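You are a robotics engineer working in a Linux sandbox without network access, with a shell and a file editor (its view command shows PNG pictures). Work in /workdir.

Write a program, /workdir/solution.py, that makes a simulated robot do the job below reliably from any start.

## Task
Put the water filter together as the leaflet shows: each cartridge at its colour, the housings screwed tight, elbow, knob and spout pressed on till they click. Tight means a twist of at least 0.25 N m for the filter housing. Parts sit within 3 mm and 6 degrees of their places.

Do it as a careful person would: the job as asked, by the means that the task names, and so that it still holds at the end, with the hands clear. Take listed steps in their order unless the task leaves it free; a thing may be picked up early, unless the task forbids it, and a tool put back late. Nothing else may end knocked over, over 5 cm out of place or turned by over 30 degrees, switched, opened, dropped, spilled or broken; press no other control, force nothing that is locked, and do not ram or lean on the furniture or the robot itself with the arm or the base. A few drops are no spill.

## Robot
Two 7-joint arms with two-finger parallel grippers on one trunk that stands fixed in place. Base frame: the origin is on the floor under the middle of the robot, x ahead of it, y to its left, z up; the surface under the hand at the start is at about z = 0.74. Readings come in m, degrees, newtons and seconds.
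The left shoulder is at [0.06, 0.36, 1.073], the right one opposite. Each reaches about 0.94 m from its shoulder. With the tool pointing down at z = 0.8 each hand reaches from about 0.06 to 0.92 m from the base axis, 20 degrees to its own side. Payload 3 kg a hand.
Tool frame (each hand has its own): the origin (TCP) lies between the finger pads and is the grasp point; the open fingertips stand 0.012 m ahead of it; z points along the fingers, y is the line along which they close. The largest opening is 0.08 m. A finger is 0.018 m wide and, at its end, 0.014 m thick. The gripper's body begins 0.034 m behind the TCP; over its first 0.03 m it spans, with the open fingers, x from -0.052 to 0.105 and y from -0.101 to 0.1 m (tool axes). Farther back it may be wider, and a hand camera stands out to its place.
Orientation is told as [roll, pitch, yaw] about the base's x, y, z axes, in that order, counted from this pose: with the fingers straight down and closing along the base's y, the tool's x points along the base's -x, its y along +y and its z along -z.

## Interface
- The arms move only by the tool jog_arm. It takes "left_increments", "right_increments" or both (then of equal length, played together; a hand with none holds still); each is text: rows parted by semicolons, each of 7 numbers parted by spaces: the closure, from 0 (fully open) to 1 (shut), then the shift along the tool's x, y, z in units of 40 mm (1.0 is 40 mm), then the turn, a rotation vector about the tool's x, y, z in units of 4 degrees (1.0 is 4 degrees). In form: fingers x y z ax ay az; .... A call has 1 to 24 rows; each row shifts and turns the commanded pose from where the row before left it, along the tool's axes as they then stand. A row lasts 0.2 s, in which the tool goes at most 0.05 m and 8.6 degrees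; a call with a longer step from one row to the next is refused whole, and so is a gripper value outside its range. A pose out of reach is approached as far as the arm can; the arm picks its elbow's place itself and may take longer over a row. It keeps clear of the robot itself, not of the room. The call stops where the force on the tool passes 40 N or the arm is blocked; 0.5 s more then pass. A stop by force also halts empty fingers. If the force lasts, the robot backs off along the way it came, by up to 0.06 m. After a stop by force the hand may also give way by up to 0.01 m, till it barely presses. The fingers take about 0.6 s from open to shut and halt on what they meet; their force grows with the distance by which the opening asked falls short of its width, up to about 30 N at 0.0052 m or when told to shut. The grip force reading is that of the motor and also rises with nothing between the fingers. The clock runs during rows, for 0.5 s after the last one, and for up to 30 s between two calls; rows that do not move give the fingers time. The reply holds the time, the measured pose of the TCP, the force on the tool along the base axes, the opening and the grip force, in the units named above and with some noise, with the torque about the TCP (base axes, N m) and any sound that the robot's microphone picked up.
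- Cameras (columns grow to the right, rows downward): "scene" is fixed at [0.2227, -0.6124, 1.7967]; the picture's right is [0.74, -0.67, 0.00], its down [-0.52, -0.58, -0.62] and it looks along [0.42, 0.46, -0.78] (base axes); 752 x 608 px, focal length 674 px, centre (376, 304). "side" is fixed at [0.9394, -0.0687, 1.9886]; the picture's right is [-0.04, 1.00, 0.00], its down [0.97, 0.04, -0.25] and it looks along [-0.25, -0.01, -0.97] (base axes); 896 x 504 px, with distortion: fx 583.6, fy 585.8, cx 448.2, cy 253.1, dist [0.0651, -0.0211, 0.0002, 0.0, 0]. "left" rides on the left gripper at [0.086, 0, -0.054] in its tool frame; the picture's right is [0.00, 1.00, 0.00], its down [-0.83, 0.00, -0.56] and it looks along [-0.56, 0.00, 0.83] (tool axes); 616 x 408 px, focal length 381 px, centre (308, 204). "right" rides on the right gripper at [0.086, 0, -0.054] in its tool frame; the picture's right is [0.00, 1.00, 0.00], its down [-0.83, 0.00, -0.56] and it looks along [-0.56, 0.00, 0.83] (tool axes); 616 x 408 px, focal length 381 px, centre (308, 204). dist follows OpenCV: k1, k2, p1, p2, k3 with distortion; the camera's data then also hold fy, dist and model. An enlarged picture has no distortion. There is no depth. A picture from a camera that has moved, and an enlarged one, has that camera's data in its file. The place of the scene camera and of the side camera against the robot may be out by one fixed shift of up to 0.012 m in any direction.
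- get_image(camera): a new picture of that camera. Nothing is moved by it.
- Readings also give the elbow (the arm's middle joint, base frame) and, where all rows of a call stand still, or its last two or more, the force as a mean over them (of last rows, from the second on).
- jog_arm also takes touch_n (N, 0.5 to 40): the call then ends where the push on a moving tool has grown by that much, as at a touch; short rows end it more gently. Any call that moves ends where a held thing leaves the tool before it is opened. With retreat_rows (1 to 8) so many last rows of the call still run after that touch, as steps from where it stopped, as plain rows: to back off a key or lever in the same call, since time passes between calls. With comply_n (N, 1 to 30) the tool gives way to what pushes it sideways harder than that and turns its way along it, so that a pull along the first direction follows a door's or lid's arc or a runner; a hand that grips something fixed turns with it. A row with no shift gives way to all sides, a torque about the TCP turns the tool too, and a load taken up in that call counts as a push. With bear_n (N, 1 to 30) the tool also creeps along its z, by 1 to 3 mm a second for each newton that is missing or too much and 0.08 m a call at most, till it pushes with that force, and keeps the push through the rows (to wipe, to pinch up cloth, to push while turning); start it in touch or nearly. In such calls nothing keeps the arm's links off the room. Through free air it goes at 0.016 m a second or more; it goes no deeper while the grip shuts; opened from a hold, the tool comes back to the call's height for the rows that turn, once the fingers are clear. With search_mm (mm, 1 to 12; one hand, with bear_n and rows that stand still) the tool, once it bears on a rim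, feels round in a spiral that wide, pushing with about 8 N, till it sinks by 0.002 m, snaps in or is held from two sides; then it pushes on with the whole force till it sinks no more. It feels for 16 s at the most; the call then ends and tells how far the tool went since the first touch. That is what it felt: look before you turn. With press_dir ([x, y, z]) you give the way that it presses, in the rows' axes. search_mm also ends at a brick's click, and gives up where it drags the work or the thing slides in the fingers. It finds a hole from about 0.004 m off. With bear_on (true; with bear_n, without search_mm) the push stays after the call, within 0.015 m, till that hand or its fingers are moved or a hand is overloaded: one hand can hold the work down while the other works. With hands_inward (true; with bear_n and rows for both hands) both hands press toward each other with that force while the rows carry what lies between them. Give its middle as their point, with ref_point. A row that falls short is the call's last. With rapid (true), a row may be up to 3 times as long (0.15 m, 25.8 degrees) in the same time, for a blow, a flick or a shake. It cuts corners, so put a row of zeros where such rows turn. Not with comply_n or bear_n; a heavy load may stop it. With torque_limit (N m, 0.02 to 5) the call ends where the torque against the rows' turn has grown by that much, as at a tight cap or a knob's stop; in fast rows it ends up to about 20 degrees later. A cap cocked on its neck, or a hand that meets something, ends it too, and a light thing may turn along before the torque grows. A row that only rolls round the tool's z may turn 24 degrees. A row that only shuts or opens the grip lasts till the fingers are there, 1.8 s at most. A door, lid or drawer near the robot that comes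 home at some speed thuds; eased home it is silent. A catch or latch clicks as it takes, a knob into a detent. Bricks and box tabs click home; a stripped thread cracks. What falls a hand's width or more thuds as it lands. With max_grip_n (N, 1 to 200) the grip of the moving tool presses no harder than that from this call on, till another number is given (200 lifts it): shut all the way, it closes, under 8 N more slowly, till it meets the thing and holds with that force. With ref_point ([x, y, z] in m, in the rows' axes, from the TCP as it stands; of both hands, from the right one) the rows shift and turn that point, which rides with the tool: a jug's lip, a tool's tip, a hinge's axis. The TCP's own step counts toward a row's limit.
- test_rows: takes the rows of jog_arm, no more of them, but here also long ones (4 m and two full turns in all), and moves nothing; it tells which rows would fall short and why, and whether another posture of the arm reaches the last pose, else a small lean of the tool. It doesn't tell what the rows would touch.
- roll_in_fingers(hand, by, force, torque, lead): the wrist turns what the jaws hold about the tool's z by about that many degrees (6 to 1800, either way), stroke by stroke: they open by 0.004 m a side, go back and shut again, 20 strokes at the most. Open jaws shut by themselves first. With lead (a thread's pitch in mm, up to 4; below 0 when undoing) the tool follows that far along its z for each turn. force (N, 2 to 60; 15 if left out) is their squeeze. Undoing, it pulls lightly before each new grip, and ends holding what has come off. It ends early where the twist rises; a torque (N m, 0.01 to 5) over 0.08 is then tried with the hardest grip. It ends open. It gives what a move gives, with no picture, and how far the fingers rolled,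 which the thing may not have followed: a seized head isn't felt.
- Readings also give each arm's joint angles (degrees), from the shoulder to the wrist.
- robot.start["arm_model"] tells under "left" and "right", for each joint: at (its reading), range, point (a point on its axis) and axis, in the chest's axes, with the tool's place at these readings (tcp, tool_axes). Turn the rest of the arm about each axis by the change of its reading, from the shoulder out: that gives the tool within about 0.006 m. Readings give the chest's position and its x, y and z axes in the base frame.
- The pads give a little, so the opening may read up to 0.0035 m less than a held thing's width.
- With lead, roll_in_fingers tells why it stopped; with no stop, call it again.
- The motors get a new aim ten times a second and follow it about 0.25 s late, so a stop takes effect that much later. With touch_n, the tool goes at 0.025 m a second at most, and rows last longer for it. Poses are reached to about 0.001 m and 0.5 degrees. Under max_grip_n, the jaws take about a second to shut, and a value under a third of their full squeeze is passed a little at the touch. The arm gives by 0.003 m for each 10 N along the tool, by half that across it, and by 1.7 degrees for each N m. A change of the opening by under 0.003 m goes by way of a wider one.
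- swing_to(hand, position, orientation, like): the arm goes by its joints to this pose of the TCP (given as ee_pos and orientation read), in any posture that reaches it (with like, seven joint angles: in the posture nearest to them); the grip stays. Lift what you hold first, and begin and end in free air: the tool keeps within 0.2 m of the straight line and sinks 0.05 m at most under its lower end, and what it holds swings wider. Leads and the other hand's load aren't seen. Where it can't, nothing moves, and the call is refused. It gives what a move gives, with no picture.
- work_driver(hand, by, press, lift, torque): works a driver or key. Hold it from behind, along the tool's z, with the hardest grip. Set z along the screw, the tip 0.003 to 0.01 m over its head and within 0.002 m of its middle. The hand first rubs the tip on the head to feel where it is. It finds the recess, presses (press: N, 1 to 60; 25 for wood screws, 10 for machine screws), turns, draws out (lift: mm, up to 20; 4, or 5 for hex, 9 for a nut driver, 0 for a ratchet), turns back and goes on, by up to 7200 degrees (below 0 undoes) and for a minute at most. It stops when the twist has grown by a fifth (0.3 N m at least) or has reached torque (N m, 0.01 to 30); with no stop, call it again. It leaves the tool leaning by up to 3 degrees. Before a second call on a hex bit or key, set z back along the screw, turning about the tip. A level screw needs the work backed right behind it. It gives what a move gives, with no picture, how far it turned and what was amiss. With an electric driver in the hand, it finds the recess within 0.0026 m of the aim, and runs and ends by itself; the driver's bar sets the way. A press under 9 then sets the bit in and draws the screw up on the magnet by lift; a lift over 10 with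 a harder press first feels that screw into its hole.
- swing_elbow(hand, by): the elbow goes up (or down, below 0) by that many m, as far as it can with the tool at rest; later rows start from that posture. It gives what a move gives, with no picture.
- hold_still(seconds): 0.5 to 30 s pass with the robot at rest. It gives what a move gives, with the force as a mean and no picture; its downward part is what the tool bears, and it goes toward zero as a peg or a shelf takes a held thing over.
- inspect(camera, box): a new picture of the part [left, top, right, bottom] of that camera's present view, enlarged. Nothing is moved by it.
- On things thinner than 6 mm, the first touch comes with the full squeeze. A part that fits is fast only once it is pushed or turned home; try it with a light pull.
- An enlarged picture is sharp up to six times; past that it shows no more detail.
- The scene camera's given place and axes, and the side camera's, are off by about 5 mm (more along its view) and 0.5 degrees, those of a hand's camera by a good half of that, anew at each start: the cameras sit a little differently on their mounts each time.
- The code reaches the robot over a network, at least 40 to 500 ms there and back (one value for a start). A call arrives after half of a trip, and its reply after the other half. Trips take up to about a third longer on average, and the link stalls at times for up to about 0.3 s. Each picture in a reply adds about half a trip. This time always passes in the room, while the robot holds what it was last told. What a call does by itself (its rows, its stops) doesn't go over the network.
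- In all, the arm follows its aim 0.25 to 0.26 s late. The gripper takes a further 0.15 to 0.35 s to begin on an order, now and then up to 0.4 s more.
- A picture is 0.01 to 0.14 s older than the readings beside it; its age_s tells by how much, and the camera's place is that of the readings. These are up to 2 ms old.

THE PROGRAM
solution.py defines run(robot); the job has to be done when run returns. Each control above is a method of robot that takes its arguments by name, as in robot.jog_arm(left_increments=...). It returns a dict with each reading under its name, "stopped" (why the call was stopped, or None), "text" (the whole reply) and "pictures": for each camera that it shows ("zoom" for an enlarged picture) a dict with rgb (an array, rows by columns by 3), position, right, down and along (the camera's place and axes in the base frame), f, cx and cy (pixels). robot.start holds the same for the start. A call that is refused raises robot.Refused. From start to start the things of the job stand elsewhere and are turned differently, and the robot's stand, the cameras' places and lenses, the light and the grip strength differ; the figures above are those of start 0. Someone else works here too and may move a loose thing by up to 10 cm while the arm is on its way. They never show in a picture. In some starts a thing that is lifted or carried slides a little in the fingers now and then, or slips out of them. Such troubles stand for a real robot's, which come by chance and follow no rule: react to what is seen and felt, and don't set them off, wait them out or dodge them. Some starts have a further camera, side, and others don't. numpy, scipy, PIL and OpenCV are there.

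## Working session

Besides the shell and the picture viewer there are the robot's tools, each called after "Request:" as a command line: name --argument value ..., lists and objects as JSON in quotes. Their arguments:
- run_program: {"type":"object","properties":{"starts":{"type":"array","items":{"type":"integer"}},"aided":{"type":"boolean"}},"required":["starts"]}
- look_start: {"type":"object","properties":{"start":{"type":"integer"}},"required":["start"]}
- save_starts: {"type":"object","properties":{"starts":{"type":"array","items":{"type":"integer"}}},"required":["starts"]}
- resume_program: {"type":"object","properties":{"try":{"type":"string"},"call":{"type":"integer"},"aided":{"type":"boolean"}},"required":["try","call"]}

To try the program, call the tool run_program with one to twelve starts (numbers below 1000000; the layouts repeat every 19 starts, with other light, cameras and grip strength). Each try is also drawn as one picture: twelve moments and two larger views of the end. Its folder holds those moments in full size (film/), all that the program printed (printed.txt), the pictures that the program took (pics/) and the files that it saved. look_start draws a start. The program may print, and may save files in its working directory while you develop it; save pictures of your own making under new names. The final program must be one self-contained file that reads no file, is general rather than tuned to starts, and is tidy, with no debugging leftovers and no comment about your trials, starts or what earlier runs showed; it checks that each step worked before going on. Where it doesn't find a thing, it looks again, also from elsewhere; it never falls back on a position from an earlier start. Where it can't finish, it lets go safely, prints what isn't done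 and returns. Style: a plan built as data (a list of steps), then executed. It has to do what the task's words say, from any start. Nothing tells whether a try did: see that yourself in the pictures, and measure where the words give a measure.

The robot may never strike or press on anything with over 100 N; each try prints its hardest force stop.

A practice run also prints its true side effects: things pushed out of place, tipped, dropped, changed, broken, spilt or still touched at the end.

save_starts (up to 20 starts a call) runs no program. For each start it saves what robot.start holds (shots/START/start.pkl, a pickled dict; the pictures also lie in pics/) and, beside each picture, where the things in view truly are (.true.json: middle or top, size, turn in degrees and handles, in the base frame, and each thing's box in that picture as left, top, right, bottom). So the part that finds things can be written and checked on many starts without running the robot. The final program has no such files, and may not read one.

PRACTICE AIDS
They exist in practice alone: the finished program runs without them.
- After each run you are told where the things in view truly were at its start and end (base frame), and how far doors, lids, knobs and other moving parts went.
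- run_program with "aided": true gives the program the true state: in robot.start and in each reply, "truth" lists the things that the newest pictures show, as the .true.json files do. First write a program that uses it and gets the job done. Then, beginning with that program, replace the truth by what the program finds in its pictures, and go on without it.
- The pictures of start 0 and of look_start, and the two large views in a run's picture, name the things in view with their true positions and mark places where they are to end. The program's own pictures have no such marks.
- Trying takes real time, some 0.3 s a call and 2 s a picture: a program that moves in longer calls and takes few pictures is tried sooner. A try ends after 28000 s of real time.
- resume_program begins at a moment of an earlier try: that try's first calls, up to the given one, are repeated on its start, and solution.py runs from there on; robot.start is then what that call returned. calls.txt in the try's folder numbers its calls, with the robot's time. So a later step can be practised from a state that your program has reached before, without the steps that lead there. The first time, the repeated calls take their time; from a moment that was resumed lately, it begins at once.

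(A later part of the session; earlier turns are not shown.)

```bash
cd /workdir; cat src/50_plan.py src/60_scene.py src/70_planner.py
```

```text
# ---------------------------------------------------------------------------------------- the plan

@dataclass(frozen=True)
class Step:
    """One part onto its seat.

    Heights (mm over the table) are those of the part's underside: where it meets the seat's rim, under which
    it counts as on the seat, down to which the hand brings it, and where it ends.
    """
    name: str
    shape: Shape
    spot: tuple
    rim: float
    seated: float
    let_go: float
    home: float
    finish: str
    facing: float = None


BASE, LEAFLET = base_shape(), leaflet_shape()
CARTRIDGE_BOARD = board_shape(*[(x, -55, 21, 25) for x in (-95, 0, 95)])
HOUSING_BOARD = board_shape((-112, 54, 21, 11), (107, 76, 30, 6))
RING, HOUSING, STRAINER = ring_shape(), housing_shape(), strainer_shape()
ELBOW, KNOB, SPOUT = elbow_shape(), knob_shape(), spout_shape()
CARTRIDGES = {colour: cartridge_shape(colour) for colour in NECKS}

PLAN = [
    *[Step(f"sealing ring over the {colour} neck", RING, spot, rim=53, seated=37, let_go=41, home=34, finish="lay")
      for colour, spot in NECKS.items()],
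    *[Step(f"{colour} cartridge at its colour", CARTRIDGES[colour], spot, rim=53, seated=38, let_go=34, home=34,
           finish="lay") for colour, spot in NECKS.items()],
    *[Step(f"housing screwed tight over the {colour} cartridge", HOUSING, spot, rim=53, seated=51, let_go=48, home=39,
           finish="screw") for colour, spot in NECKS.items()],
    Step("strainer in the inlet", STRAINER, PORT, rim=49, seated=44, let_go=38, home=34, finish="lay"),
    Step("elbow clicked onto the inlet", ELBOW, PORT, rim=49, seated=44, let_go=34, home=34, finish="click", facing=90),
    Step("knob clicked onto its stem", KNOB, STEM, rim=54, seated=48, let_go=37.5, home=37.5, finish="click"),
    Step("spout clicked onto its post", SPOUT, POST, rim=56, seated=48, let_go=34, home=34, finish="click", facing=-90),
]


# --------------------------------------------------------------------------------------- the scene

CONVINCING = 0.29


@dataclass(eq=False)
class Thing:
    shape: Shape
    pose: np.ndarray = None
    step: Step = None
    last_seen: np.ndarray = None
    fast: bool = False

    @property
    def middle(self):
        return placed(self.pose, self.shape.middle)


class Scene:
    """What is known of the table.  A thing's pose is None while it is missing; a part at home has its step."""

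    def __init__(self):
        self.base, self.leaflet = Thing(BASE), Thing(LEAFLET)
        self.boards = {1: Thing(CARTRIDGE_BOARD), -1: Thing(HOUSING_BOARD)}
        order = [HOUSING, *CARTRIDGES.values(), RING, KNOB, ELBOW, STRAINER, SPOUT]
        self.parts = [Thing(shape) for shape in sorted((step.shape for step in PLAN), key=order.index)]
        self.room = Solids(boxes=[block((0, 2000), (-2000, 2000), (0, TABLE / MM))])
        self.beyond, self.table = Solids(), TABLE

    def solids(self, *without):
        things = [self.base, self.leaflet, *self.boards.values(), *self.parts]
        return sum((thing.shape.solids.at(thing.pose) for thing in things
                    if thing.pose is not None and thing not in without), self.room)

    def loose(self, shape=None):
        return [part for part in self.parts if not part.step and part.pose is not None and shape in (None, part.shape)]

    def missing(self, shape=None):
        return [part for part in self.parts if part.pose is None and shape in (None, part.shape)]

    def seat(self, step, height, facing=0):
        return self.base.pose @ frame(np.array([*step.spot, height]) * MM) @ turn(Z, facing)

    def misfit(self, part, step):
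        """How far the part's middle is from the axis of the step's seat (mm), its lean, and its underside's height."""
        offset = inverse(self.seat(step, 0)) @ part.pose
        return norm(placed(offset, part.shape.middle * Z)[:2]) / MM, tilt(offset), offset[2, 3] / MM

    def on_seat(self, part, step):
        """Whether the part is on the step's seat and faces the right way."""
        shift, lean, height = self.misfit(part, step)
        askew = 0 if step.facing is None else wrapped(heading(inverse(self.base.pose) @ part.pose) - step.facing)
        return part.shape is step.shape and shift < 4.5 and lean < 6 and height < step.seated and abs(askew) < 4.5

    def seated(self, step):
        """The part that is on the step's seat, if any."""
        for part in self.loose(step.shape):
            if self.on_seat(part, step) and (part.fast or step.finish != "click"):
                part.step = step
        return next((part for part in self.parts if part.step is step), None)

    def ways_to_sit(self, step, part=None):
        """Poses in which a part may come to rest on the step's seat: home, high or hooked."""
        if part:
            facings = [heading(inverse(self.base.pose) @ part.pose)]
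        else:
            facings = [0] if step.facing is None else all_round(30)
        level = [self.seat(step, height, facing) for height in {step.home, step.let_go} for facing in facings]
        hooked = [self.seat(step, step.rim - drop, facing) @ turn(Y, lean)
                  for drop, lean in ((0, 3), (6, 22), (13, 12)) for facing in all_round(45)]
        return level + hooked * (step.shape is RING)

    def lose(self, part):
        part.last_seen, part.pose, part.step = part.middle, None, None

    def shift_base(self, pose):
        """Sets the base down flat on the table at the pose, and with it the parts that it bears."""
        pose = frame([*pose[:2, 3], self.table]) @ turn(Z, heading(pose))
        for part in self.parts:
            if part.step:
                part.pose = pose @ inverse(self.base.pose) @ part.pose
        self.base.pose = pose

    def settled(self, shape, pose):
        """The pose, set exactly upright on the surface under it if it nearly is."""
        floors = self.table + np.array([0, BOARD, PEDESTAL] + [DECK] * (shape not in (HOUSING, KNOB))) * MM
        floor = floors[np.abs(floors - pose[2, 3]).argmin()]
        if tilt(pose) > 6 or abs(floor - pose[2, 3]) > 3 * MM:
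            return pose
        return frame([*pose[:2, 3], floor]) @ turn(Z, heading(pose))

    def steadied(self, part, pose, views):
        """The pose, refitted as standing on the surface under it if it nearly does."""
        upright = self.settled(part.shape, pose)
        if upright is pose:
            return pose
        return fit(part.shape, upright, views, NEAR[1:] + FINE, ((2, 2, 0.1), (0.1, 0.1, 5)), self.solids(part))

    def find_base(self, views):
        found = ranked(BASE, Chart(views).candidates(BASE, Solids(), 4), views, Solids(), ((10, 10, 2), (0.5, 0.5, 5)))
        if not found or found[0][0] < CONVINCING:
            return False
        self.shift_base(found[0][1])
        return True

    def find_furniture(self, views):
        """The leaflet behind the base, the walls by it, the laden side table, and the board on either side."""
        guesses = self.base.pose @ frame(grid([0.17, 0.18], np.arange(-0.06, 0.061, 0.012), [0]))
        self.leaflet.pose = ranked(LEAFLET, guesses, views, self.solids(self.leaflet), ((10, 10, 1), (0.3, 0.3, 2)))[0][1]
        self.room += Solids(boxes=[block((195, 400), (-900, 900), (0, 900), self.leaflet.pose),
                                   block((-700, 400), (640, 900), (0, 900), self.base.pose),
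                                   block((-400, 400), (-1200, -660), (0, 120), self.base.pose)])
        self.beyond = Solids(boxes=[block((-900, 900), (-1400, -630), (-50, 300), self.base.pose)])
        chart = Chart(views)
        for side, board in self.boards.items():
            other_side = Solids(boxes=[block((-900, 900), (0, -2000 * side), (-50, 300), self.base.pose)])
            guesses = chart.candidates(board.shape, other_side + self.beyond, 3)
            found = ranked(board.shape, guesses, views, self.solids(board), ((8, 8, 1), (0.2, 0.2, 4)))
            board.pose = found[0][1] if found and found[0][0] > CONVINCING else None

    def best_twin(self, part, pose, views):
        twins = [pose @ twin for twin in part.shape.twins if tilt(pose @ twin) < 135]
        return ranked(part.shape, twins, views, self.solids(part), (3, 10), NEAR)[:1]

    def find_parts(self, views):
        """Searches the views for every missing part."""
        chart = Chart(views)
        for shape in dict.fromkeys(part.shape for part in self.missing()):
            missing = self.missing(shape)
            guesses = chart.candidates(shape, self.solids() + self.beyond, len(missing) + 3)
            for score, pose in ranked(shape, guesses, views, self.solids()):
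                if missing and score > CONVINCING - 0.05 and self.plausible(shape, pose):
                    for score, pose in self.best_twin(missing[0], pose, views):
                        if score > CONVINCING:
                            missing.pop(0).pose = self.settled(shape, pose)

    def find_on_seats(self, views):
        """Searches the seats for every missing part."""
        for step in PLAN:
            missing = self.missing(step.shape)
            if missing:
                score, pose = likeliest(step.shape, self.ways_to_sit(step), views, self.solids(), (2.5, 3))
                if score > 1.3 * CONVINCING and self.plausible(step.shape, pose):
                    missing[0].pose = self.settled(step.shape, pose)

    def plausible(self, shape, pose):
        """Whether the shape rests on something there, and in nothing."""
        distances = self.solids().distance(placed(pose, shape.skin[:, :3]))
        alone = all(norm(placed(pose, shape.middle) - part.middle) > 0.015 for part in self.loose())
        return alone and distances.min() < 6 * MM and np.mean(distances < -3.5 * MM) < 0.08

    def review(self, views):
        """Forgets the place of every loose part that the views should show there and do not; tells if there was one."""
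        loose = self.loose()
        for part in loose:
            screens = self.solids(part)
            showing = [view for view in views if view.shows(placed(part.pose, part.shape.skin[:, :3]), screens).mean() > 0.7
                       and norm(origin(view.camera) - part.middle) < 0.65]
            if showing:
                score, pose = ranked(part.shape, [part.pose], showing, screens, (2, 3), NEAR)[0]
                if score < 0.55 * CONVINCING:
                    self.lose(part)
        return loose != self.loose()

    def take_stock(self, views):
        self.review(views)
        if views:
            self.find_parts(views)
            self.find_on_seats(views)


# ---------------------------------------------------------------------------------------- planning

SPARE_OPENING = 0.012
STAND_OFF = 0.045
REGRASP_COST = 3.5


def backed(tool, distance):
    return tool @ frame([0, 0, -distance])


def crowding(gap, least, ample):
    """A cost that starts where a gap is less than ample and is infinite where it is less than least."""
    return np.where(gap < least, np.inf, np.clip((ample - gap) / (ample - least), 0, 1) ** 2)


@cache
def grasp_table(shape):
    """All grasps of a shape by pinch and lean (rows) and azimuth (columns), their widths and own costs."""
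    grasps, costs = [], []
    for pinch in shape.pinches:
        tools = pinch.grasps()
        fingers, spread = finger_balls(pinch.width * MM), finger_balls(pinch.width * MM + SPARE_OPENING)
        cost = pinch.cost + 0.6 * (LEANS[:, None] / 60) ** 2 + np.where(np.isin(AZIMUTHS, pinch.azimuths), 0, np.inf)
        cost = cost + np.where(gaps(shape.solids, tools, fingers) < -1.5 * MM, np.inf, 0)
        for distance in 0, 0.015, 0.03, STAND_OFF:
            cost += 0.25 * crowding(gaps(shape.solids, backed(tools, distance), spread), 2 * MM, 5 * MM)
            cost += 0.25 * crowding(gaps(shape.solids, backed(tools, distance), PALM), 3 * MM, 8 * MM)
        grasps.append(tools)
        costs.append(cost)
    widths = np.repeat([pinch.width * MM for pinch in shape.pinches], len(LEANS))
    return np.concatenate(grasps), widths, np.concatenate(costs)


def blindness(grasps):
    """From 0 to 1: how far the hand's camera fails to see the part's foot, or sees it only end on."""
    camera = grasps @ CAMERA_MOUNT
    foot = origin(inverse(camera))
    outside = ramp(np.abs(foot[..., 1]) / np.maximum(foot[..., 2], MM), 0.4, 0.55)
    return np.maximum(outside, ramp(angle(origin(camera), Z), 22, 10))


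@dataclass(eq=False)
class Site:
    """A place where a part may be put: what it costs to reach it there, and from there on, for each turn of it."""
    pose: np.ndarray
    onward: np.ndarray
    step: Step = None
    final: bool = False
    access: np.ndarray = None

    def options(self):
        return np.array([np.roll(self.access, -index, -1) for index in range(len(AZIMUTHS))])


@dataclass
class Leg:
    """One pick and place."""
    cost: float
    arm: Arm
    start: np.ndarray
    grasp: np.ndarray
    width: float
    site: Site
    facing: float


class Planner:
    """Chooses hands, grasps and stopping places, so that hand and forearm keep clear of the scene."""

    def __init__(self, scene, arms):
        self.scene, self.arms = scene, arms
        self.failed = []

    def room_cost(self, tools, widths, obstacles):
        """How cramped the hand is at the poses, on its way in and on its way up."""
        costs = np.zeros(len(tools))
        for way, opened in ((np.eye(4), False), (frame([0, 0, -0.02]), False), (frame([0, 0, -STAND_OFF]), True)):
            for rise in (0, 0.03, 0.07) if way[2, 3] != -0.02 else (0,):
                for width in np.unique(widths):
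                    left = np.flatnonzero(np.isfinite(costs) & (widths == width))
                    poses = moved(tools[left] @ way, rise * Z)
                    fingers = finger_balls(FULL_OPENING if opened else width + SPARE_OPENING)
                    costs[left] = np.maximum(costs[left], crowding(gaps(obstacles, poses, fingers), 0.5 * MM, 7 * MM)
                                             + 2 * crowding(gaps(obstacles, poses, PALM), 4 * MM, 20 * MM))
        return costs

    def arm_cost(self, arm, tools, obstacles):
        joints, reached = arm.linkage.solve(tools)
        cost = 0.5 * arm.linkage.strain(joints) + crowding(arm.linkage.forearm_gap(joints, obstacles), 0, 0.04)
        cost += 1.5 * np.clip(-arm.side * tools[:, 1, 3] - 0.05, 0, None)
        for other, tool in self.failed:
            if other is arm:
                alike = (np.degrees(norm(turn_vector(tools @ inverse(tool)))) < 18) & (norm(origin(tools - tool)) < 0.02)
                cost += 1.5 * alike
        return np.where(reached, cost, np.inf), joints

    def access(self, shape, pose, obstacles, wanted=True):
        """For each arm and grasp, the cost of having the hand on a part at the pose."""
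        grasps, widths, own = grasp_table(shape)
        costs = np.full((len(self.arms),) + own.shape, np.inf)
        rows, columns = np.nonzero(np.isfinite(own).any(1, keepdims=True) & np.ones(own.shape, bool) & wanted)
        tools = pose @ grasps[rows, columns]
        room = np.where(tools[:, 2, 2] < 0.1, 0, np.inf)
        room[room == 0] = self.room_cost(tools[room == 0], widths[rows][room == 0], obstacles)
        for cost, arm in zip(costs, self.arms):
            fits = np.isfinite(room) & (norm(placed(tools, [0, 0, -0.3]) - arm.linkage.shoulder) < 0.9)
            if fits.any():
                cost[rows[fits], columns[fits]] = room[fits] + self.arm_cost(arm, tools[fits], obstacles)[0]
        return costs

    def free_spots(self, part, around):
        """Two spots on the bare table, roomy and near the given point."""
        spots = grid(np.arange(0.40, self.scene.base.pose[0, 3] - 0.11, 0.02), np.arange(-0.5, 0.51, 0.02), [0.0])
        spots[:, 2] = self.scene.table
        things = self.scene.solids(part)
        things = Solids(things.rods, things.boxes[1:])
        room = things.distance(spots[:, None] + np.array([0.005, 0.04, 0.09])[:, None] * Z, 0.14).min(1)
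        rating = np.where(room > 0.05, room - 0.25 * norm(spots[:, :2] - around), -np.inf)
        for _ in range(2):
            if np.isfinite(rating.max()):
                best = spots[rating.argmax()]
                rating[norm(spots - best) < 0.12] = -np.inf
                yield best

    @staticmethod
    def on_spot(shape, attitude, spot):
        under = np.append(placed(attitude, shape.middle)[:2], placed(attitude, shape.skin[:, :3])[:, 2].min())
        return moved(attitude, spot - under)

    def table_sites(self, part, around):
        """Sites on free spots: upright if the part can stand, and lying as it lies but facing other ways."""
        for number, spot in enumerate(self.free_spots(part, around)):
            yield Site(frame(spot), np.zeros(len(AZIMUTHS)))
            if tilt(part.pose) > 45 and number == 0:
                axis = part.pose[:3, 2]
                level = spin(np.radians(90 - tilt(part.pose)) * unit(np.cross(Z, axis))) @ frame(axes=part.pose[:3, :3])
                for bearing in 135, 180, 225:
                    pose = turn(Z, bearing - np.degrees(np.arctan2(axis[1], axis[0]))) @ level
                    yield Site(self.on_spot(part.shape, pose, spot), np.where(AZIMUTHS == 0, 1.0, np.inf))

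    def goal_site(self, step):
        facing = np.zeros(len(AZIMUTHS)) if step.facing is None else np.where(AZIMUTHS == step.facing % 360, 0, np.inf)
        return Site(self.scene.seat(step, step.let_go), facing, step, final=True)

    def first_leg(self, part, goals, stops=(), without=()):
        """The first leg of the cheapest way to bring the part to one of the goals, by way of stops if need be."""
        shape, obstacles = part.shape, self.scene.solids(part, *without)
        grasps, widths, own = grasp_table(shape)
        starts = [part.pose]
        if shape in CARTRIDGES.values() and tilt(part.pose) > 30:
            starts.append(part.pose @ shape.upside_down)
        picks = np.array([self.access(shape, start, obstacles, np.isfinite(own)) for start in starts]) + own
        if not np.isfinite(picks).any():
            return None
        sites, leg, stops = list(goals), None, iter(stops)
        for regrasps in range(4):
            for site in sites:
                if site.access is None:
                    site.access = self.access(shape, site.pose, obstacles)
                    site.access += blindness(grasps) * (2 * REGRASP_COST if site.step else 0.3)
            ahead = np.array([site.options() for site in sites])
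            if regrasps == 0:
                values = np.array([site.onward for site in sites])
            else:
                entry = np.array([site.onward for site in sites])
                stopping = entry + REGRASP_COST + (ahead + own + held).min((2, 3, 4))
                values = np.where(np.array([site.final for site in sites])[:, None], entry, stopping)
            totals = (ahead + values[..., None, None, None]).reshape((-1,) + ahead.shape[2:])
            held = totals.min(0)
            start, arm, row, column = np.unravel_index((picks + held).argmin(), picks.shape)
            cost = (picks + held).min()
            if np.isfinite(cost):
                site, facing = divmod(totals[:, arm, row, column].argmin(), len(AZIMUTHS))
                leg = Leg(cost, self.arms[arm], starts[start], grasps[row, column], widths[row], sites[site], AZIMUTHS[facing])
                if cost < picks.min() + (regrasps + 1) * REGRASP_COST + 1:
                    break
            sites += list(stops)
        return leg

    def handiest(self, arm, poses, short=3 * MM):
        """Of these poses for the arm's load, the one to which the hand can best bring it as it now holds it."""
        tools, obstacles = moved(poses, short * Z) @ inverse(arm.hold), self.scene.solids(arm.load)
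        costs = self.room_cost(tools, np.full(len(tools), arm.opening), obstacles) + self.arm_cost(arm, tools, obstacles)[0]
        if not np.isfinite(costs).any():
            raise Trouble(f"the {arm.load.shape.name} sits awkwardly in the fingers")
        return poses[(costs + apart(tools, arm.tool)[1] / 60).argmin()]

    def resting_place(self, arm):
        """A pose on a free spot of the table in which the arm can leave its load."""
        shape, spots = arm.load.shape, list(self.free_spots(arm.load, [0.5, 0.2 * arm.side]))
        attitudes = [frame(axes=rests[0, :3, :3]) for rests in shape.rests if tilt(rests[0]) > 85]
        poses = [self.on_spot(shape, turned, spot) for spot in spots for attitude in [np.eye(4), *attitudes]
                 for turned in turn(Z, all_round(20)) @ attitude]
        if not poses:
            raise Trouble("the table has no free spot")
        return self.handiest(arm, np.array(poses), short=8 * MM)

    def toward_seat(self, part, step, without=()):
        return self.first_leg(part, [self.goal_site(step)], self.table_sites(part, [0.52, 0]), without)

    def out_of_the_way(self, part):
        sites = list(self.table_sites(part, [0.44, 0.6 * part.pose[1, 3]]))
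        for site in sites:
            site.final, site.onward = True, site.onward * REGRASP_COST
        return self.first_leg(part, sites) if sites else None

    def next_move(self, step):
        """The part to move next for the step, and its leg: the step's own part, or one that is in the way."""
        scene = self.scene
        seat = origin(scene.seat(step, step.home))
        own_parts = sorted(scene.loose(step.shape), key=lambda part: norm(part.middle - seat))
        for part in self.must_go_first(step):
            leg = self.out_of_the_way(part)
            if leg:
                return part, leg
        legs = []
        for part in own_parts:
            legs += [(part, leg) for leg in [self.toward_seat(part, step)] if leg]
            if legs and legs[-1][1].cost < 2:
                break
        if legs:
            return min(legs, key=lambda pair: pair[1].cost)
        for part in own_parts:
            near = [other for other in scene.loose() if other is not part and
                    min(norm(other.middle - part.middle), norm(other.middle - seat)) < 0.17]
            for other in sorted(near, key=lambda other: norm(other.middle - part.middle)):
                if self.toward_seat(part, step, without=[other]):
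                    leg = self.out_of_the_way(other)
                    if leg:
                        return other, leg
        return None

    def longest_stroke(self, part):
        """The arm, and its grasps on a seated housing's cap in clockwise order, for the longest turn in one go."""
        grasps, widths, own = grasp_table(part.shape)
        pose, obstacles, strokes = frame(origin(part.pose), self.scene.base.pose[:3, :3]), self.scene.solids(part), []
        for row in np.flatnonzero(np.abs(LEANS) <= 30):
            tools = pose @ grasps[row, ::-1]
            room = self.room_cost(tools, np.full(len(tools), widths[row]), obstacles)
            for arm in self.arms:
                cost, joints = self.arm_cost(arm, tools, obstacles)
                usable = room + cost < 2.5
                linked = usable & np.roll(usable, -1) & (np.abs(np.roll(joints, -1, 0) - joints).max(1) < np.radians(25))
                for first in np.flatnonzero(linked & ~np.roll(linked, 1)):
                    run = (first + np.arange(np.roll(linked, -first).argmin() + 1)) % len(tools)
                    strokes.append((len(run) * (1 - abs(LEANS[row]) / 60) - (room + cost)[run].mean(), arm, grasps[row, ::-1][run]))
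        if not strokes:
            raise Trouble("no hand can turn it")
        return max(strokes, key=lambda stroke: stroke[0])[1:]

    def must_go_first(self, step):
        """Loose parts that lie on the step's seat, or that could hardly be picked up once the step is done."""
        seated = step.shape.solids.at(self.scene.seat(step, step.home))
        column = Solids([rod((*step.spot, step.home), (*step.spot, 200), 32)]).at(self.scene.base.pose)
        for part in self.scene.loose():
            if part.shape is step.shape:
                continue
            gap = gaps(column, part.pose, part.shape.skin)
            if gap < 0.004:
                yield part
            elif gap < 0.1 and step.shape is not RING:
                own = grasp_table(part.shape)[2]
                now, later = ((self.access(part.shape, part.pose, obstacles, np.isfinite(own)) + own).min()
                              for obstacles in (self.scene.solids(part), self.scene.solids(part) + seated))
                if later > now + 2:
                    yield part
```

```bash
cd /workdir; cat src/80_worker.py
```

```text
# ------------------------------------------------------------------------------ moving and looking

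CRUISING = 0.155
CLEARANCE = 0.02
GENTLE = 0.012

# Where the left hand's camera stands and what it looks at, from the base; the right hand mirrors them.
OVERVIEWS = [((-0.30, 0.10, 0.45), (-0.02, 0.10)), ((-0.20, 0.25, 0.45), (0.05, 0.0))]
CLOSE_UPS = [((-0.22, 0.0, 0.18), (0, 0)), ((-0.11, 0.16, 0.25), (0, 0)), ((-0.08, 0.03, 0.30), (0, 0))]
ROUNDABOUT = [((-0.15, 0.10, 0.34), (0, 0)), ((-0.15, -0.10, 0.34), (0, 0)), ((-0.03, 0.03, 0.38), (0, 0))]
SURVEYS = [[((-0.10, 0.12, 0.45), (0.02, 0.40)), ((-0.10, 0.33, 0.44), (0.10, 0.36)),
            ((-0.07, 0.44, 0.42), (0.06, 0.15)), ((-0.42, 0.32, 0.44), (-0.18, 0.33))],
           [((-0.05, 0.05, 0.36), (0.08, 0.05)), ((-0.02, 0.22, 0.36), (0.14, 0.25)), ((-0.02, 0.45, 0.36), (0.14, 0.45)),
            ((-0.25, 0.48, 0.36), (-0.10, 0.48)), ((-0.25, 0.25, 0.36), (-0.10, 0.25)), ((-0.33, 0.08, 0.36), (-0.22, 0.05))]]


class Worker:
    """The robot's two arms and what they know: carries hands about and takes pictures."""

    def __init__(self, robot):
        self.robot, readings = robot, dict(robot.start)
        self.arms = [Arm(robot, name, readings) for name in ("left", "right")]
        self.scene = Scene()
        self.planner = Planner(self.scene, self.arms)

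    def check(self, arm, stopped, what):
        """Raises Trouble if the load is gone or the move was stopped."""
        if arm.load:
            arm.load.pose = arm.tool @ arm.hold
            if arm.opening < 0.004:
                raise Trouble(f"the {arm.load.shape.name} slipped out")
        if stopped:
            raise Trouble(f"{what}: {stopped}")

    def hover(self, arm, goal):
        """Brings the hand over the goal: up, then across by its joints, high enough to clear all that is known."""
        for other in self.arms:
            if other is not arm and apart(other.tool, other.home)[0] > 0.1 and goal is not arm.home:
                self.park(other)
        postures = np.array([arm.joints, arm.linkage.solve(goal[None])[0][0]])
        cloud, obstacles, ends, courses = arm.cloud(), self.scene.solids(arm.load), np.array([arm.tool, goal]), []
        hanging = (rotated(ends, cloud[:, :3])[..., 2] - cloud[:, 3]).min()
        for height in TABLE + CRUISING - hanging + np.arange(0, 0.2, 0.03):
            ends[:, 2, 3] = np.maximum(ends[:, 2, 3], height)
            postures, reached = arm.linkage.solve(ends, postures)
            course = arm.linkage.forward(np.linspace(*postures, 24))[0]
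            clear = gaps(obstacles, course, cloud)
            courses.append((min(clear.min(), CLEARANCE), -height, np.where(reached[:, None, None], ends, course[[0, -1]]), postures[1]))
            if clear.min() >= min(CLEARANCE, 0.8 * clear[0], 0.8 * clear[-1]):
                break
        _, _, (over_here, over_there), posture = max(courses, key=lambda option: option[:2])
        if apart(arm.tool, over_here)[0] > 0.008:
            self.check(arm, arm.go(over_here, 0.03), "rising")
        self.check(arm, arm.swing(over_there, posture), "crossing")

    def travel(self, arm, goal):
        self.hover(arm, goal)
        if apart(arm.tool, goal)[0] > 0.003:
            self.check(arm, arm.go(goal, GENTLE, rest=2), "coming down")

    def park(self, arm):
        self.hover(arm, arm.home)

    def look(self, arm, points=None):
        """A view from the hand, enlarged round the points if any are given."""
        if points is None:
            return View(self.robot.get_image(camera=arm.name)["pictures"][arm.name], arm)
        lens = self.robot.start["pictures"][arm.name]
        size = np.array(lens["rgb"].shape[1::-1])
        local = placed(inverse(arm.tool @ arm.mount @ arm.lens), points)
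        pixels = np.clip(local[:, :2] / np.maximum(local[:, 2:], 0.01) * lens["f"] + [lens["cx"], lens["cy"]], 0, size)
        half = size / 2 * np.clip(((np.ptp(pixels, axis=0) + 40) / size).max(), 1 / 4, 1)
        middle = np.clip((pixels.min(0) + pixels.max(0)) / 2, half, size - half)
        box = np.round([*(middle - half), *(middle + half)]).tolist()
        return View(self.robot.inspect(camera=arm.name, box=box)["pictures"]["zoom"], arm)

    def close_view(self, arm, shape, poses):
        return self.look(arm, placed(np.array(poses), shape.skin[:, :3]).reshape(-1, 3))

    def step_aside(self, arm, tool):
        """Hovers beside the pose, for a view from another side."""
        aside = tool[:3, 1] * np.sign(dot(tool[:3, 1], arm.linkage.shoulder - origin(tool)))
        self.hover(arm, moved(tool, 0.06 * aside * [1, 1, 0]))

    def view_from(self, arm, eye, target):
        """A view of the target from the eye, or from as near to it as the hand can safely get."""
        shifts = np.linspace(0, 0.2, 21)[:, None] * unit((arm.linkage.shoulder - eye) * [1, 1, 0])
        eyes = eye + np.vstack([shifts, shifts + 0.05 * Z, shifts + 0.1 * Z])
        along = unit(target - eyes)
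        right = unit(np.cross(Z, along))
        tools = frame(eyes, np.stack([right, np.cross(along, right), along], -1)) @ inverse(arm.mount)
        obstacles = self.scene.solids(arm.load)
        usable = (self.planner.arm_cost(arm, tools, obstacles)[0] < 1.5) & (gaps(obstacles, tools, arm.cloud()) > 0.035)
        if not usable.any():
            return []
        self.travel(arm, tools[usable.argmax()])
        return [self.look(arm)]

    def views_from(self, arm, centre, stations):
        mirror = np.array([1, arm.side, 1])
        return [view for eye, target in stations
                for view in self.view_from(arm, centre + mirror * eye, centre + mirror * [*target, 0.02])]

    def find_base(self, arms):
        """Looks over the table in front of the robot till the base is seen."""
        ahead, views = np.array([0.72, 0, TABLE]), []
        for station in OVERVIEWS:
            for arm in arms:
                views += self.views_from(arm, ahead, [station])
                if views and self.scene.find_base(views):
                    return views
        raise Trouble("the base is not to be seen")

    def get_ready(self):
        """Finds the base, fits both cameras' mounts to it, and finds all else."""
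        scene = self.scene
        for arm in self.arms:
            arm.grip(FULL_OPENING)
            self.park(arm)
        self.arms[0].wait(1)
        for arm in self.arms:
            arm.mount = inverse(arm.tool) @ self.look(arm).mount
        self.find_base(self.arms)
        close, wide = [], []
        for arm in self.arms:
            views = self.views_from(arm, origin(scene.base.pose), OVERVIEWS[:1] + CLOSE_UPS)
            close += views
            wide += [views[0], views[-1], *self.views_from(arm, origin(scene.base.pose), SURVEYS[0])]
        pose = fit(BASE, scene.base.pose, close, (8, 6, 5, 4) + NEAR + FINE[-2:], (10, (0.1, 0.1, 5)), Solids(),
                   calibrate=self.arms)
        scene.table = pose[2, 3]
        scene.shift_base(pose)
        scene.find_furniture(wide)
        scene.find_parts(wide)
        self.search()
        return True

    def look_for_lost(self):
        """Looks round every place where a part has just gone missing."""
        scene = self.scene
        for part in scene.missing():
            if part.pose is None and part.last_seen is not None:
                spot, part.last_seen = np.append(part.last_seen[:2], TABLE), None
                arm = max(self.arms, key=lambda arm: arm.side * spot[1])
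                views = self.views_from(arm, spot, ROUNDABOUT)
                if norm(spot - origin(scene.base.pose)) < 0.2:
                    self.see_base(views, 3)
                scene.take_stock(views)

    def search(self, shape=None):
        """Looks all over the table, from ever more places, while a part (of the shape, if one is given) is missing."""
        scene = self.scene
        for stations in SURVEYS[::-1]:
            if scene.missing(shape):
                scene.take_stock([view for arm in self.arms for view in
                                  self.views_from(arm, origin(scene.base.pose), OVERVIEWS[:1] + CLOSE_UPS[-1:] + stations)])

    def see_base(self, views, slack):
        """Refits the base, which may have slid by about the slack (mm).  Tells whether it is there."""
        scene = self.scene
        screens = scene.solids(scene.base)
        pose = fit(BASE, scene.base.pose, views, WIDE[1:] + FINE if slack > 2 else NEAR[1:] + FINE,
                   ((slack, slack, 0.05), (0.02, 0.02, 0.5 * slack)), screens)
        if support(BASE, pose, views, screens, whole=False) < 0.3:
            return False
        scene.shift_base(pose)
        return True
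```

```bash
cd /workdir; cat src/85_fitter.py; ls src dev; cat dev/harness.py; cat build.sh
```

```text
# -------------------------------------------------------------------------------------- the skills

SIGHTING = 24
TIGHT = 0.42
PITCH = 3 * MM
CAP_OPENING = 0.068
GROPING = [rotated(turn(Z, bearing), radius * MM * X) for radius, step in ((1.1, 60), (2.2, 40)) for bearing in all_round(step)]


def centred(hold, grasp):
    """The part's pose in the tool's frame once the closing pads have squared it up between them."""
    error = hold @ grasp
    return frame(origin(error) * [1, 0, 1]) @ spin(turn_vector(error) * Y) @ inverse(grasp)


class Fitter(Worker):
    """Picks parts up, puts them on their seats and finishes them there."""

    def watch(self, arm, part, views=(), guesses=()):
        """Takes a close view of a part that rests, and refits it.  Raises Trouble if it is not there."""
        scene, guesses = self.scene, [part.pose, *guesses]
        views = [*views, self.close_view(arm, part.shape, guesses)]
        score, pose = likeliest(part.shape, guesses, views, scene.solids(part), (2.5, 3))
        if score < 0.7 * CONVINCING:
            scene.lose(part)
            raise Trouble(f"the {part.shape.name} is not where it was")
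        part.pose = scene.steadied(part, pose, views)

    def see_load(self, arm, view):
        """Refits the load's pose in the fingers, in which it may have slid down or swivelled."""
        shape, screens, options = arm.load.shape, self.scene.solids(arm.load), []
        slight = [(0, 0, NEAR[2:], 1.15)] + [(*change, NEAR[1:], 1) for change in grid([-5, -2.5, 0, 2.5], [-5, 0, 5])]
        gross = [(*change, WIDE[1:], 0.7) for change in grid([-7, 0, 7, 15], [-22, -10, 0, 10, 22])]
        for slide, swivel, reaches, trust in slight + gross * int(blindness(inverse(arm.hold)) < 0.6):
            slack = ((5, 0.4, 5), (1, 10, 2)) if trust < 1 else ((0.7, 0.3, 1.2), (0.6, 2, 1.5))
            guess = moved(view.tool, -slide * MM * Z) @ turn(Y, swivel) @ arm.hold
            pose = fit(shape, guess, [view], reaches + FINE, slack, screens, view.tool)
            if trust > 1 or gaps(shape.solids.at(pose), view.tool, pad_points(arm.opening)) < 1.5 * MM:
                options.append((trust * evidence(shape, pose, [view], screens) - 4 * (trust < 1), pose))
        arm.hold = inverse(view.tool) @ max(options, key=lambda option: option[0])[1]
        self.check(arm, None, "looking")

    def reach_for(self, arm, tool, opening):
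        """From the stand-off, brings the fingers round a part."""
        way = tool[:3, 2]
        arm.closure = 1 - min(opening / FULL_OPENING, 1)
        arm.go(backed(tool, STAND_OFF - 0.005), rest=2)
        touched = arm.go(backed(tool, 0.011), touch_n=8) or arm.steer(tool, way, touch_n=8)
        if dot(origin(tool) - origin(arm.tool), way) > 0.003:
            raise Trouble(f"reaching: {touched}")

    def approach(self, part, leg):
        """Brings the hand to its stand-off and sees the part from two sides on the way."""
        arm, part.pose = leg.arm, leg.start
        stand_off = backed(part.pose @ leg.grasp, STAND_OFF)
        arm.closure = 0
        self.step_aside(arm, stand_off)
        if self.scene.review([self.look(arm)]):
            raise Trouble("things have been moved")
        views = [self.close_view(arm, part.shape, [part.pose])]
        self.travel(arm, stand_off)
        self.watch(arm, part, views)
        shift, swivel = apart(part.pose @ leg.grasp, leg.start @ leg.grasp)
        if shift > 0.008 or swivel > 12:
            raise Trouble(f"the {part.shape.name} lies otherwise than planned")

    def pick(self, part, leg):
        arm, tool = leg.arm, part.pose @ leg.grasp
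        self.reach_for(arm, tool, leg.width + SPARE_OPENING)
        arm.grip(0, max_grip_n=200)
        if abs(arm.opening - leg.width) > 0.004:
            raise Trouble(f"the fingers closed to {arm.opening:.3f} m on the {part.shape.name}")
        arm.load, arm.hold, arm.heard = part, centred(inverse(arm.tool) @ part.pose, leg.grasp), ""
        part.step, part.fast = None, False
        if arm.shift(0.03 * Z, touch_n=15) and arm.opening > 0.004:
            arm.go(tool, GENTLE, touch_n=20)
            arm.load = None
            raise Trouble(f"the {part.shape.name} does not come up")
        self.check(arm, None, "lifting")

    def sight(self, arm, step):
        """Takes one close view of the load's foot and the seat, and refits both."""
        skin = arm.load.shape.skin[:, :3]
        mouth = placed(self.scene.seat(step, step.rim), grid(*[[-0.024, 0.024]] * 2, [0]))
        view = self.look(arm, np.vstack([mouth, placed(arm.tool @ arm.hold, skin[skin[:, 2] < 0.05])]))
        self.see_load(arm, view)
        self.see_base([view], 1.5)

    def present(self, arm, step, facing):
        """Brings the load upright over the seat, near enough to take aim.  Returns the way that it faces."""
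        scene, facings = self.scene, all_round(10) if step.facing is None else np.zeros(1)
        self.hover(arm, scene.seat(step, step.rim + SIGHTING, facing) @ inverse(arm.hold))
        view = self.look(arm)
        self.see_load(arm, view)
        if not self.see_base([view], 5):
            self.find_base([other for other in self.arms if other is not arm])
        seat = self.planner.handiest(arm, scene.seat(step, step.let_go, facing + facings))
        facing = heading(inverse(scene.base.pose) @ seat)
        self.travel(arm, scene.seat(step, step.rim + SIGHTING, facing) @ inverse(arm.hold))
        return facing

    def feel_in(self, arm, step, aim):
        """Lowers the load at the aim and, while it meets the rim, at points round it.  Tells whether it went in."""
        touched = arm.steer(aim, Z, origin(arm.hold), touch_n=4) or arm.shift(-6.5 * MM * Z, rest=1, touch_n=3)
        for offset in GROPING:
            self.check(arm, None, "lowering")
            if not touched or "snap" in arm.heard or self.scene.misfit(arm.load, step)[2] < step.rim - 3:
                return True
            caught = arm.go(moved(aim, offset + (arm.tool[2, 3] - aim[2, 3] + 2.5 * MM) * Z), rest=1, touch_n=7)
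            touched = not caught and arm.shift(-6 * MM * Z, rest=1, touch_n=3)
        return False

    def put_on_seat(self, arm, step, facing):
        """Aims the load at its seat, feels it past the rim and lowers it; if it does not go in straight, aims anew."""
        scene = self.scene
        for _ in range(3):
            facing = self.present(arm, step, facing)
            self.sight(arm, step)
            if self.feel_in(arm, step, scene.seat(step, step.rim + 2, facing) @ inverse(arm.hold)):
                if step.shape is RING:
                    self.sight(arm, step)
                _, lean, height = scene.misfit(arm.load, step)
                if lean < 7:
                    arm.shift(min(step.let_go - 1.5 - height, 0) * MM * Z, touch_n=4)
                    return self.check(arm, None, "lowering")
            self.check(arm, arm.shift(SIGHTING * MM * Z, touch_n=10), "drawing back")
        raise Trouble(f"the {step.shape.name} does not go onto its seat")

    def put_on_table(self, arm, pose):
        self.hover(arm, moved(pose, 0.02 * Z) @ inverse(arm.hold))
        self.see_load(arm, self.look(arm))
        self.travel(arm, moved(pose, 0.015 * Z) @ inverse(arm.hold))
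        arm.shift(-0.028 * Z, touch_n=3)
        self.check(arm, None, "setting down")

    def let_go(self, arm):
        """Opens the fingers and draws them back till the camera has the part in view."""
        arm.load = None
        arm.grip(min(arm.opening + SPARE_OPENING, FULL_OPENING))
        stopped = arm.go(backed(arm.tool, STAND_OFF), GENTLE)
        arm.closure = 0
        self.check(arm, stopped or arm.play([arm.tool], rest=2), "letting go")

    def carry(self, part, leg):
        """One leg: pick the part up, put it down, and see where it has come to rest."""
        arm, step = leg.arm, leg.site.step
        self.planner.failed.append((arm, leg.start @ leg.grasp))
        self.approach(part, leg)
        if step and self.scene.seated(step):
            return
        self.pick(part, leg)
        if step:
            self.put_on_seat(arm, step, leg.facing)
        else:
            self.put_on_table(arm, leg.site.pose @ turn(Z, leg.facing))
        if step and step.finish == "click":
            self.click(arm)
        self.let_go(arm)
        self.look_back(arm, part, step)
        self.planner.failed.pop()

    def look_back(self, arm, part, step=None):
        """Sees from two sides where a part that was just let go has come to rest."""
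        guesses = self.scene.ways_to_sit(step, part) if step else []
        views = [self.close_view(arm, part.shape, [part.pose, *guesses])]
        self.step_aside(arm, arm.tool)
        if step:
            self.see_base([*views, self.look(arm)], 1.5)
        self.watch(arm, part, views, guesses)

    def click(self, arm):
        """Presses the load down, harder each time, till it is heard to snap."""
        for force in 6, 12, 20:
            if "snap" not in arm.heard:
                arm.shift(-0.012 * Z, touch_n=force)
                self.check(arm, None, "pressing")
        arm.load.fast = arm.heard.rfind("snap") > arm.heard.rfind("pop")

    def twist(self, arm, centre, degrees, pace, **options):
        """Turns the hand clockwise round the upright axis through the centre, following the thread if it grips."""
        angles = np.linspace(0, degrees, int(np.ceil(abs(degrees) / pace)) + 1)[1:]
        drops = np.maximum(angles, 0)[:, None] / 360 * PITCH * Z
        return arm.play(moved(about(centre, turn(Z, -angles)) @ arm.tool, -drops), **options)

    def tighten(self, arm, centre):
        """Turns on with a firm grip, a little at a time.  Tells whether the twist came up to TIGHT."""
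        arm.grip(0, max_grip_n=20)
        torques = [0]
        while len(torques) < 5 or len(torques) < 14 and max(torques[-2:]) > 0.1:
            self.twist(arm, centre, 1.8 if torques[-1] < 1.3 * TIGHT else 0.6, 2)
            torques.append(arm.read("moment")[2])
            if sum(torques[-3:]) > 3 * TIGHT:
                return True
        return False

    def screw(self, part, step):
        """Screws a housing down in strokes, with a light grip that slips when it seats, and tightens it."""
        scene = self.scene
        arm, grasps = self.planner.longest_stroke(part)
        height, sweep = scene.misfit(part, step)[2], min(10 * (len(grasps) - 3), 300)
        self.hover(arm, backed(scene.seat(step, height) @ grasps[0], STAND_OFF))
        if not self.see_base([self.look(arm)], 3):
            self.find_base([arm])
        self.travel(arm, backed(scene.seat(step, height) @ grasps[0], STAND_OFF))
        self.reach_for(arm, scene.seat(step, height) @ grasps[0], CAP_OPENING)
        for _ in range(int(1500 / sweep) + 2):
            centre, start = origin(scene.seat(step, height)), arm.tool
            arm.grip(0, max_grip_n=8)
            stopped = self.twist(arm, centre, sweep, 20, rapid=True, torque_limit=0.12)
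            part.fast = (stopped or height < step.home + 0.1) and self.tighten(arm, centre)
            turned = (heading(start @ inverse(arm.tool)) + 10) % 360 - 10
            height = max(height - turned / 360 * PITCH / MM, step.home)
            if part.fast:
                break
            arm.grip(CAP_OPENING)
            self.twist(arm, centre, -max(turned, 1), 24, rapid=True)
            arm.steer(scene.seat(step, height) @ grasps[0], Z)
        part.pose = scene.seat(step, height)
        self.let_go(arm)
        self.look_back(arm, part, step)
        if not scene.on_seat(part, step):
            part.step = None
        return part.fast and part.step and scene.misfit(part, step)[2] < step.home + 2.5

    def advance(self, step):
        """Makes the step's next move.  Tells whether the step is done."""
        scene = self.scene
        self.look_for_lost()
        part = scene.seated(step)
        if part:
            return step.finish != "screw" or self.screw(part, step)
        if not scene.loose(step.shape):
            self.search(step.shape)
            if not scene.loose(step.shape):
                raise Trouble(f"no {step.shape.name} is to be seen")
            return False
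        move = self.planner.next_move(step)
        if not move:
            for part in scene.loose(step.shape):
                scene.lose(part)
            raise Trouble("no grasp reaches it where it was seen")
        self.carry(*move)
        return False

    def free_hand(self, arm):
        """Puts the hand's load, if it still has one, down on a free spot, and opens the fingers."""
        part = arm.load
        arm.wait(1)
        if part and arm.opening > 0.004:
            self.attempt("setting it aside", lambda: self.put_on_table(arm, self.planner.resting_place(arm)))
        self.let_go(arm)
        if part:
            self.scene.lose(part)

    def attempt(self, name, action):
        """The action's result, or None if it ran into trouble."""
        try:
            return action()
        except (Trouble, self.robot.Refused) as trouble:
            print(f"{name}: {trouble}")
            return None

    def persist(self, name, action, tries):
        """Repeats the action till it succeeds, and frees the hands after each mishap."""
        for _ in range(tries):
            if self.attempt(name, action):
                return True
            for arm in self.arms:
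                if arm.load or arm.closure:
                    self.attempt("freeing the hand", lambda: self.free_hand(arm))
        return False


def run(robot):
    fitter = Fitter(robot)
    to_do = list(PLAN)
    if fitter.persist("looking round", fitter.get_ready, tries=3):
        while to_do and fitter.persist(to_do[0].name, lambda: fitter.advance(to_do[0]), tries=14):
            to_do.pop(0)
    for arm in fitter.arms:
        fitter.attempt("parking", lambda: fitter.park(arm))
    print("Not done: " + "; ".join(step.name for step in to_do) if to_do else "The water filter is put together.")
dev:
base.pkl
cal.pkl
ed.py
exp.sh
harness.py
jt.py
lg
lib.py
ln
meas.py
meas2.py
meas3.py
meas4.py
mkdata.py
replay.py
sm
t1.py
t2.py
t_base.py
t_drift.py
t_load.py
t_parts.py
t_plan.py
t_scene.py
t_show.py
t_show2.py
t_show3.py
t_tight.py
t_watch.py

src:
10_geometry.py
20_shapes.py
30_arm.py
40_vision.py
50_plan.py
60_scene.py
70_planner.py
80_worker.py
85_fitter.py

# ================= DEV HARNESS =================
import time as _t, pickle as _pk, traceback as _tb, os as _os, builtins as _bi
_f=open('log.txt','a')
def print(*a):
    _bi.print(*a,file=_f,flush=True)
    if a and not str(a[0]).startswith((' ','#')): _bi.print(*a)
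np.set_printoptions(precision=1,suppress=True,linewidth=200)
NAMES={'housing':'filter housing','blue cartridge':'mineral cartridge','black cartridge':'carbon cartridge','white cartridge':'sediment cartridge','ring':'sealing ring','knob':'tap knob','elbow':'inlet elbow','strainer':'thimble strainer','spout':'swivel spout','base':'water filter base'}
LIMIT=3000; TROUBLES=9
class Proxy:
    def __init__(s,r): s.r=r; s.start=r.start; s.Refused=r.Refused; s.n=0; s.truth=r.start.get('truth'); s.tape=[]; s.t0=_t.time(); s.npic=0; s.troubles=0
    def __getattr__(s,name):
        f=getattr(s.r,name)
        def call(**k):
            s.n+=1
            if _t.time()-s.t0>LIMIT or s.troubles>TROUBLES: raise RuntimeError('harness limit')
            try: r=f(**k)
            except s.r.Refused as e:
                print('  ',s.n,name,'REFUSED',e,k); s.n-=1; raise
            if r.get('truth') is not None: s.truth=r['truth']
            s.tape.append((name,k,r))
            h=k.get('hand') or k.get('camera') or ('left' if 'left_increments' in k else 'right' if 'right_increments' in k else s.h); s.h=h
            if name in('get_image','inspect'): s.npic+=1; print('  ',s.n,name,h,k.get('box',''),'pic',s.npic); return r
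            rows=k.get(h+'_increments'); o={a:b for a,b in k.items() if 'increments' not in a and a not in('hand','position','orientation','like')}
            extra=[l for l in r['text'].split('\n') if not l.startswith(('left_','right_','chest','time','stops so','left joints','right joints','truth'))]
            print('  ',s.n,f"t{r['time']:.0f}",name[:5],h[0],(rows.count(';')+1,rows[:4]) if rows else '',o or '',np.array(r[h+'_ee_pos'])*1e3,r[h+'_orientation'],'F',r.get(h+'_mean force',r[h+'_wrist_force']),'M',r[h+'_moment'],'w',r[h+'_grip_width'],[e.replace('the force on the tool changed by as much as was asked','TOUCH')[:110] for e in extra] or '')
            return r
        return call
def _err(P,th):
    if not P.truth or th.pose is None: return ''
    T=[t for t in P.truth if t['name']==NAMES[th.shape.name]]
    if not T: return 'notruth'
    t=min(T,key=lambda t:norm(th.middle-t['centre'])); return f"err {(th.middle-t['centre'])*1e3} tilt {tilt(th.pose):.1f}/{t.get('tilt')} hd {heading(th.pose):.0f}/{t.get('yaw')}"
def _wrap(cls,name,after=None,before=None):
    f=getattr(cls,name)
    def g(self,*a,**k):
        if before: before(self,*a,**k)
        r=f(self,*a,**k)
        if after: after(self,r,*a,**k)
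        return r
    setattr(cls,name,g)
def _sup(self,th,views,**k): return f"sup {support(th.shape,th.pose,views,self.scene.solids(th),**k):.2f}"
_wrap(Fitter,'watch',lambda s,r,arm,part,*a,**k:print('# watch',part.shape.name,origin(part.pose)*1e3,_err(s.robot,part)))
def _b(s,arm,view): s._h=arm.hold
def _a(s,r,arm,view):
    p=view.tool@arm.hold; q=view.tool@s._h
    print('# load',arm.load.shape.name,'dtool',(origin(arm.hold)-origin(s._h))*1e3,np.degrees(turn_vector(arm.hold@inverse(s._h))),f'sup {support(arm.load.shape,p,[view],s.scene.solids(arm.load),whole=False):.2f}',_err(s.robot,arm.load))
_wrap(Fitter,'see_load',_a,_b)
def _b(s,*a): s._p=s.scene.base.pose
_wrap(Fitter,'see_base',lambda s,r,views,*a:print('# base',r,(origin(s.scene.base.pose)-origin(s._p))*1e3,f'{heading(s.scene.base.pose):.2f}',_sup(s,s.scene.base,views,whole=False),_err(s.robot,s.scene.base)),_b)
def _leg(s,part,leg):
    G,W,O=grasp_table(part.shape); r,c=np.argwhere(np.abs(G-leg.grasp).max((2,3))<1e-9)[0]
    pk=leg.start@leg.grasp; pt=leg.site.pose@turn(Z,leg.facing)@leg.grasp
    print(f"# LEG {part.shape.name} {part.middle*1e3} tilt {tilt(part.pose):.0f} -> {'home' if leg.site.final and leg.site.step else 'seat' if leg.site.step else origin(leg.site.pose)*1e3} {leg.arm.name} p{r//len(LEANS)} a{LEANS[r%len(LEANS)]} t{180-tilt(pk):.0f} r{lean_and_roll(pk)[1]:.0f}/{lean_and_roll(pt)[1]:.0f} c{leg.cost:.1f}")
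_wrap(Fitter,'carry',lambda s,r,part,leg:print('# carried',part.shape.name,leg.site.step and (np.array(s.scene.misfit(part,leg.site.step)),s.scene.on_seat(part,leg.site.step))),_leg)
_wrap(Fitter,'get_ready',lambda s,r:[print('# found',p.shape.name,None if p.pose is None else p.middle*1e3) for p in s.scene.parts]+[print('# lens',origin(a.lens)*1e3,np.degrees(turn_vector(a.lens)),origin(a.mount)*1e3) for a in s.arms])
def _state(s):
    sc=s.scene; ix=lambda st:None if st is None else PLAN.index(st)
    return dict(base=sc.base.pose,leaflet=sc.leaflet.pose,boards={k:b.pose for k,b in sc.boards.items()},parts=[(p.pose,ix(p.step),p.last_seen) for p in sc.parts],fast=[p.fast for p in sc.parts],room=(sc.room.rods,sc.room.boxes),beyond=(sc.beyond.rods,sc.beyond.boxes),
                arms=[dict(closure=a.closure,mount=a.mount,lens=a.lens) for a in s.arms],readings={k:v for k,v in s.arms[0].readings.items() if k!='pictures'},n=s.robot.n)
def _ck(s,step):
    i=PLAN.index(step); print(f'# STEP {i} {step.name} at call {s.robot.n} real {_t.time()-s.robot.t0:.0f}s cpu {_t.process_time():.0f}s')
    if 'start0' not in dir(s): s.start0=1; _pk.dump({k:v for k,v in s.robot.start.items()},open('start.pkl','wb'))
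    _pk.dump(_state(s),open(f'state{i}.pkl','wb'))

def _att(s,name,action):
    try: return action()
    except (Trouble,s.robot.Refused) as t:
        s.robot.troubles+=1; print(f"{name[:12]}..{name[-12:]}: {str(t).replace('the force on the tool changed by as much as was asked','TOUCH').split(';')[0][:100]}")
Fitter.attempt=_att
EVENTS=[]
def _events(name):
    f=getattr(Fitter,name)
    def g(s,*a,**k):
        ix=lambda p:None if p is None else s.scene.parts.index(p)
        e=dict(kind=name,before=_state(s),hold=[(ix(x.load),x.hold) for x in s.arms],part=next((ix(x) for x in a if isinstance(x,Thing)),None)); EVENTS.append(e)
        try: return f(s,*a,**k)
        finally: e.update(after=_state(s),hold2=[(ix(x.load),x.hold) for x in s.arms],truth=s.robot.truth)
    setattr(Fitter,name,g)
for _n in('watch','see_load','see_base','look_back','look_for_lost'): _events(_n)
_run=run
def run(robot):
    P=Proxy(robot)
    if RESUME:
        D=_pk.load(open(f'/workdir/runs/{RESUME[0]}/state{RESUME[1]}.pkl','rb')); S=_pk.load(open(f'/workdir/runs/{RESUME[0]}/start.pkl','rb'))
        P.start=dict(S,**D['readings']); P.n=D['n']
        def ready(s):
            sc=s.scene; sc.base.pose=D['base']; sc.table=D['base'][2,3]; sc.leaflet.pose=D['leaflet']; sc.room=Solids(*D['room']); sc.beyond=Solids(*D['beyond'])
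            for k,b in sc.boards.items(): b.pose=D['boards'][k]
            for p,(q,i,l) in zip(sc.parts,D['parts']): p.pose,p.step,p.last_seen=q,None if i is None else PLAN[i],l
            for a,d in zip(s.arms,D['arms']): a.__dict__.update(d); a.linkage=Linkage(S['arm_model'][a.name],np.array(S['chest position']))
            return True
        Fitter.get_ready=ready
    per=Fitter.persist
    def persist(s,name,action,tries):
        step=next((x for x in PLAN if x.name==name),None)
        if step:
            if (RESUME and PLAN.index(step)<RESUME[1]) or (STEPS and PLAN.index(step) not in STEPS): return True
            _ck(s,step)
        return per(s,name,action,tries)
    Fitter.persist=persist
    try: _run(P)
    except Exception: print('CRASH',_tb.format_exc()[-(500 if 'harness limit' not in _tb.format_exc() else 28):])
    print(f'# END real {_t.time()-P.t0:.0f}s cpu {_t.process_time():.0f}s pics {P.npic}')
    _pk.dump((P.start,P.tape),open('tape.pkl','wb')); _pk.dump((P.n-len(P.tape),EVENTS),open('events.pkl','wb'))
#!/bin/bash
# build.sh [RESUME] [STEPS]
cd /workdir; cat src/*.py > solution.py
if [ "$1" != final ]; then echo "RESUME=${1:-None}; STEPS=${2:-None}" >> solution.py; cat dev/harness.py >> solution.py; fi
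python -c "import ast;ast.parse(open('/workdir/solution.py').read())"
```

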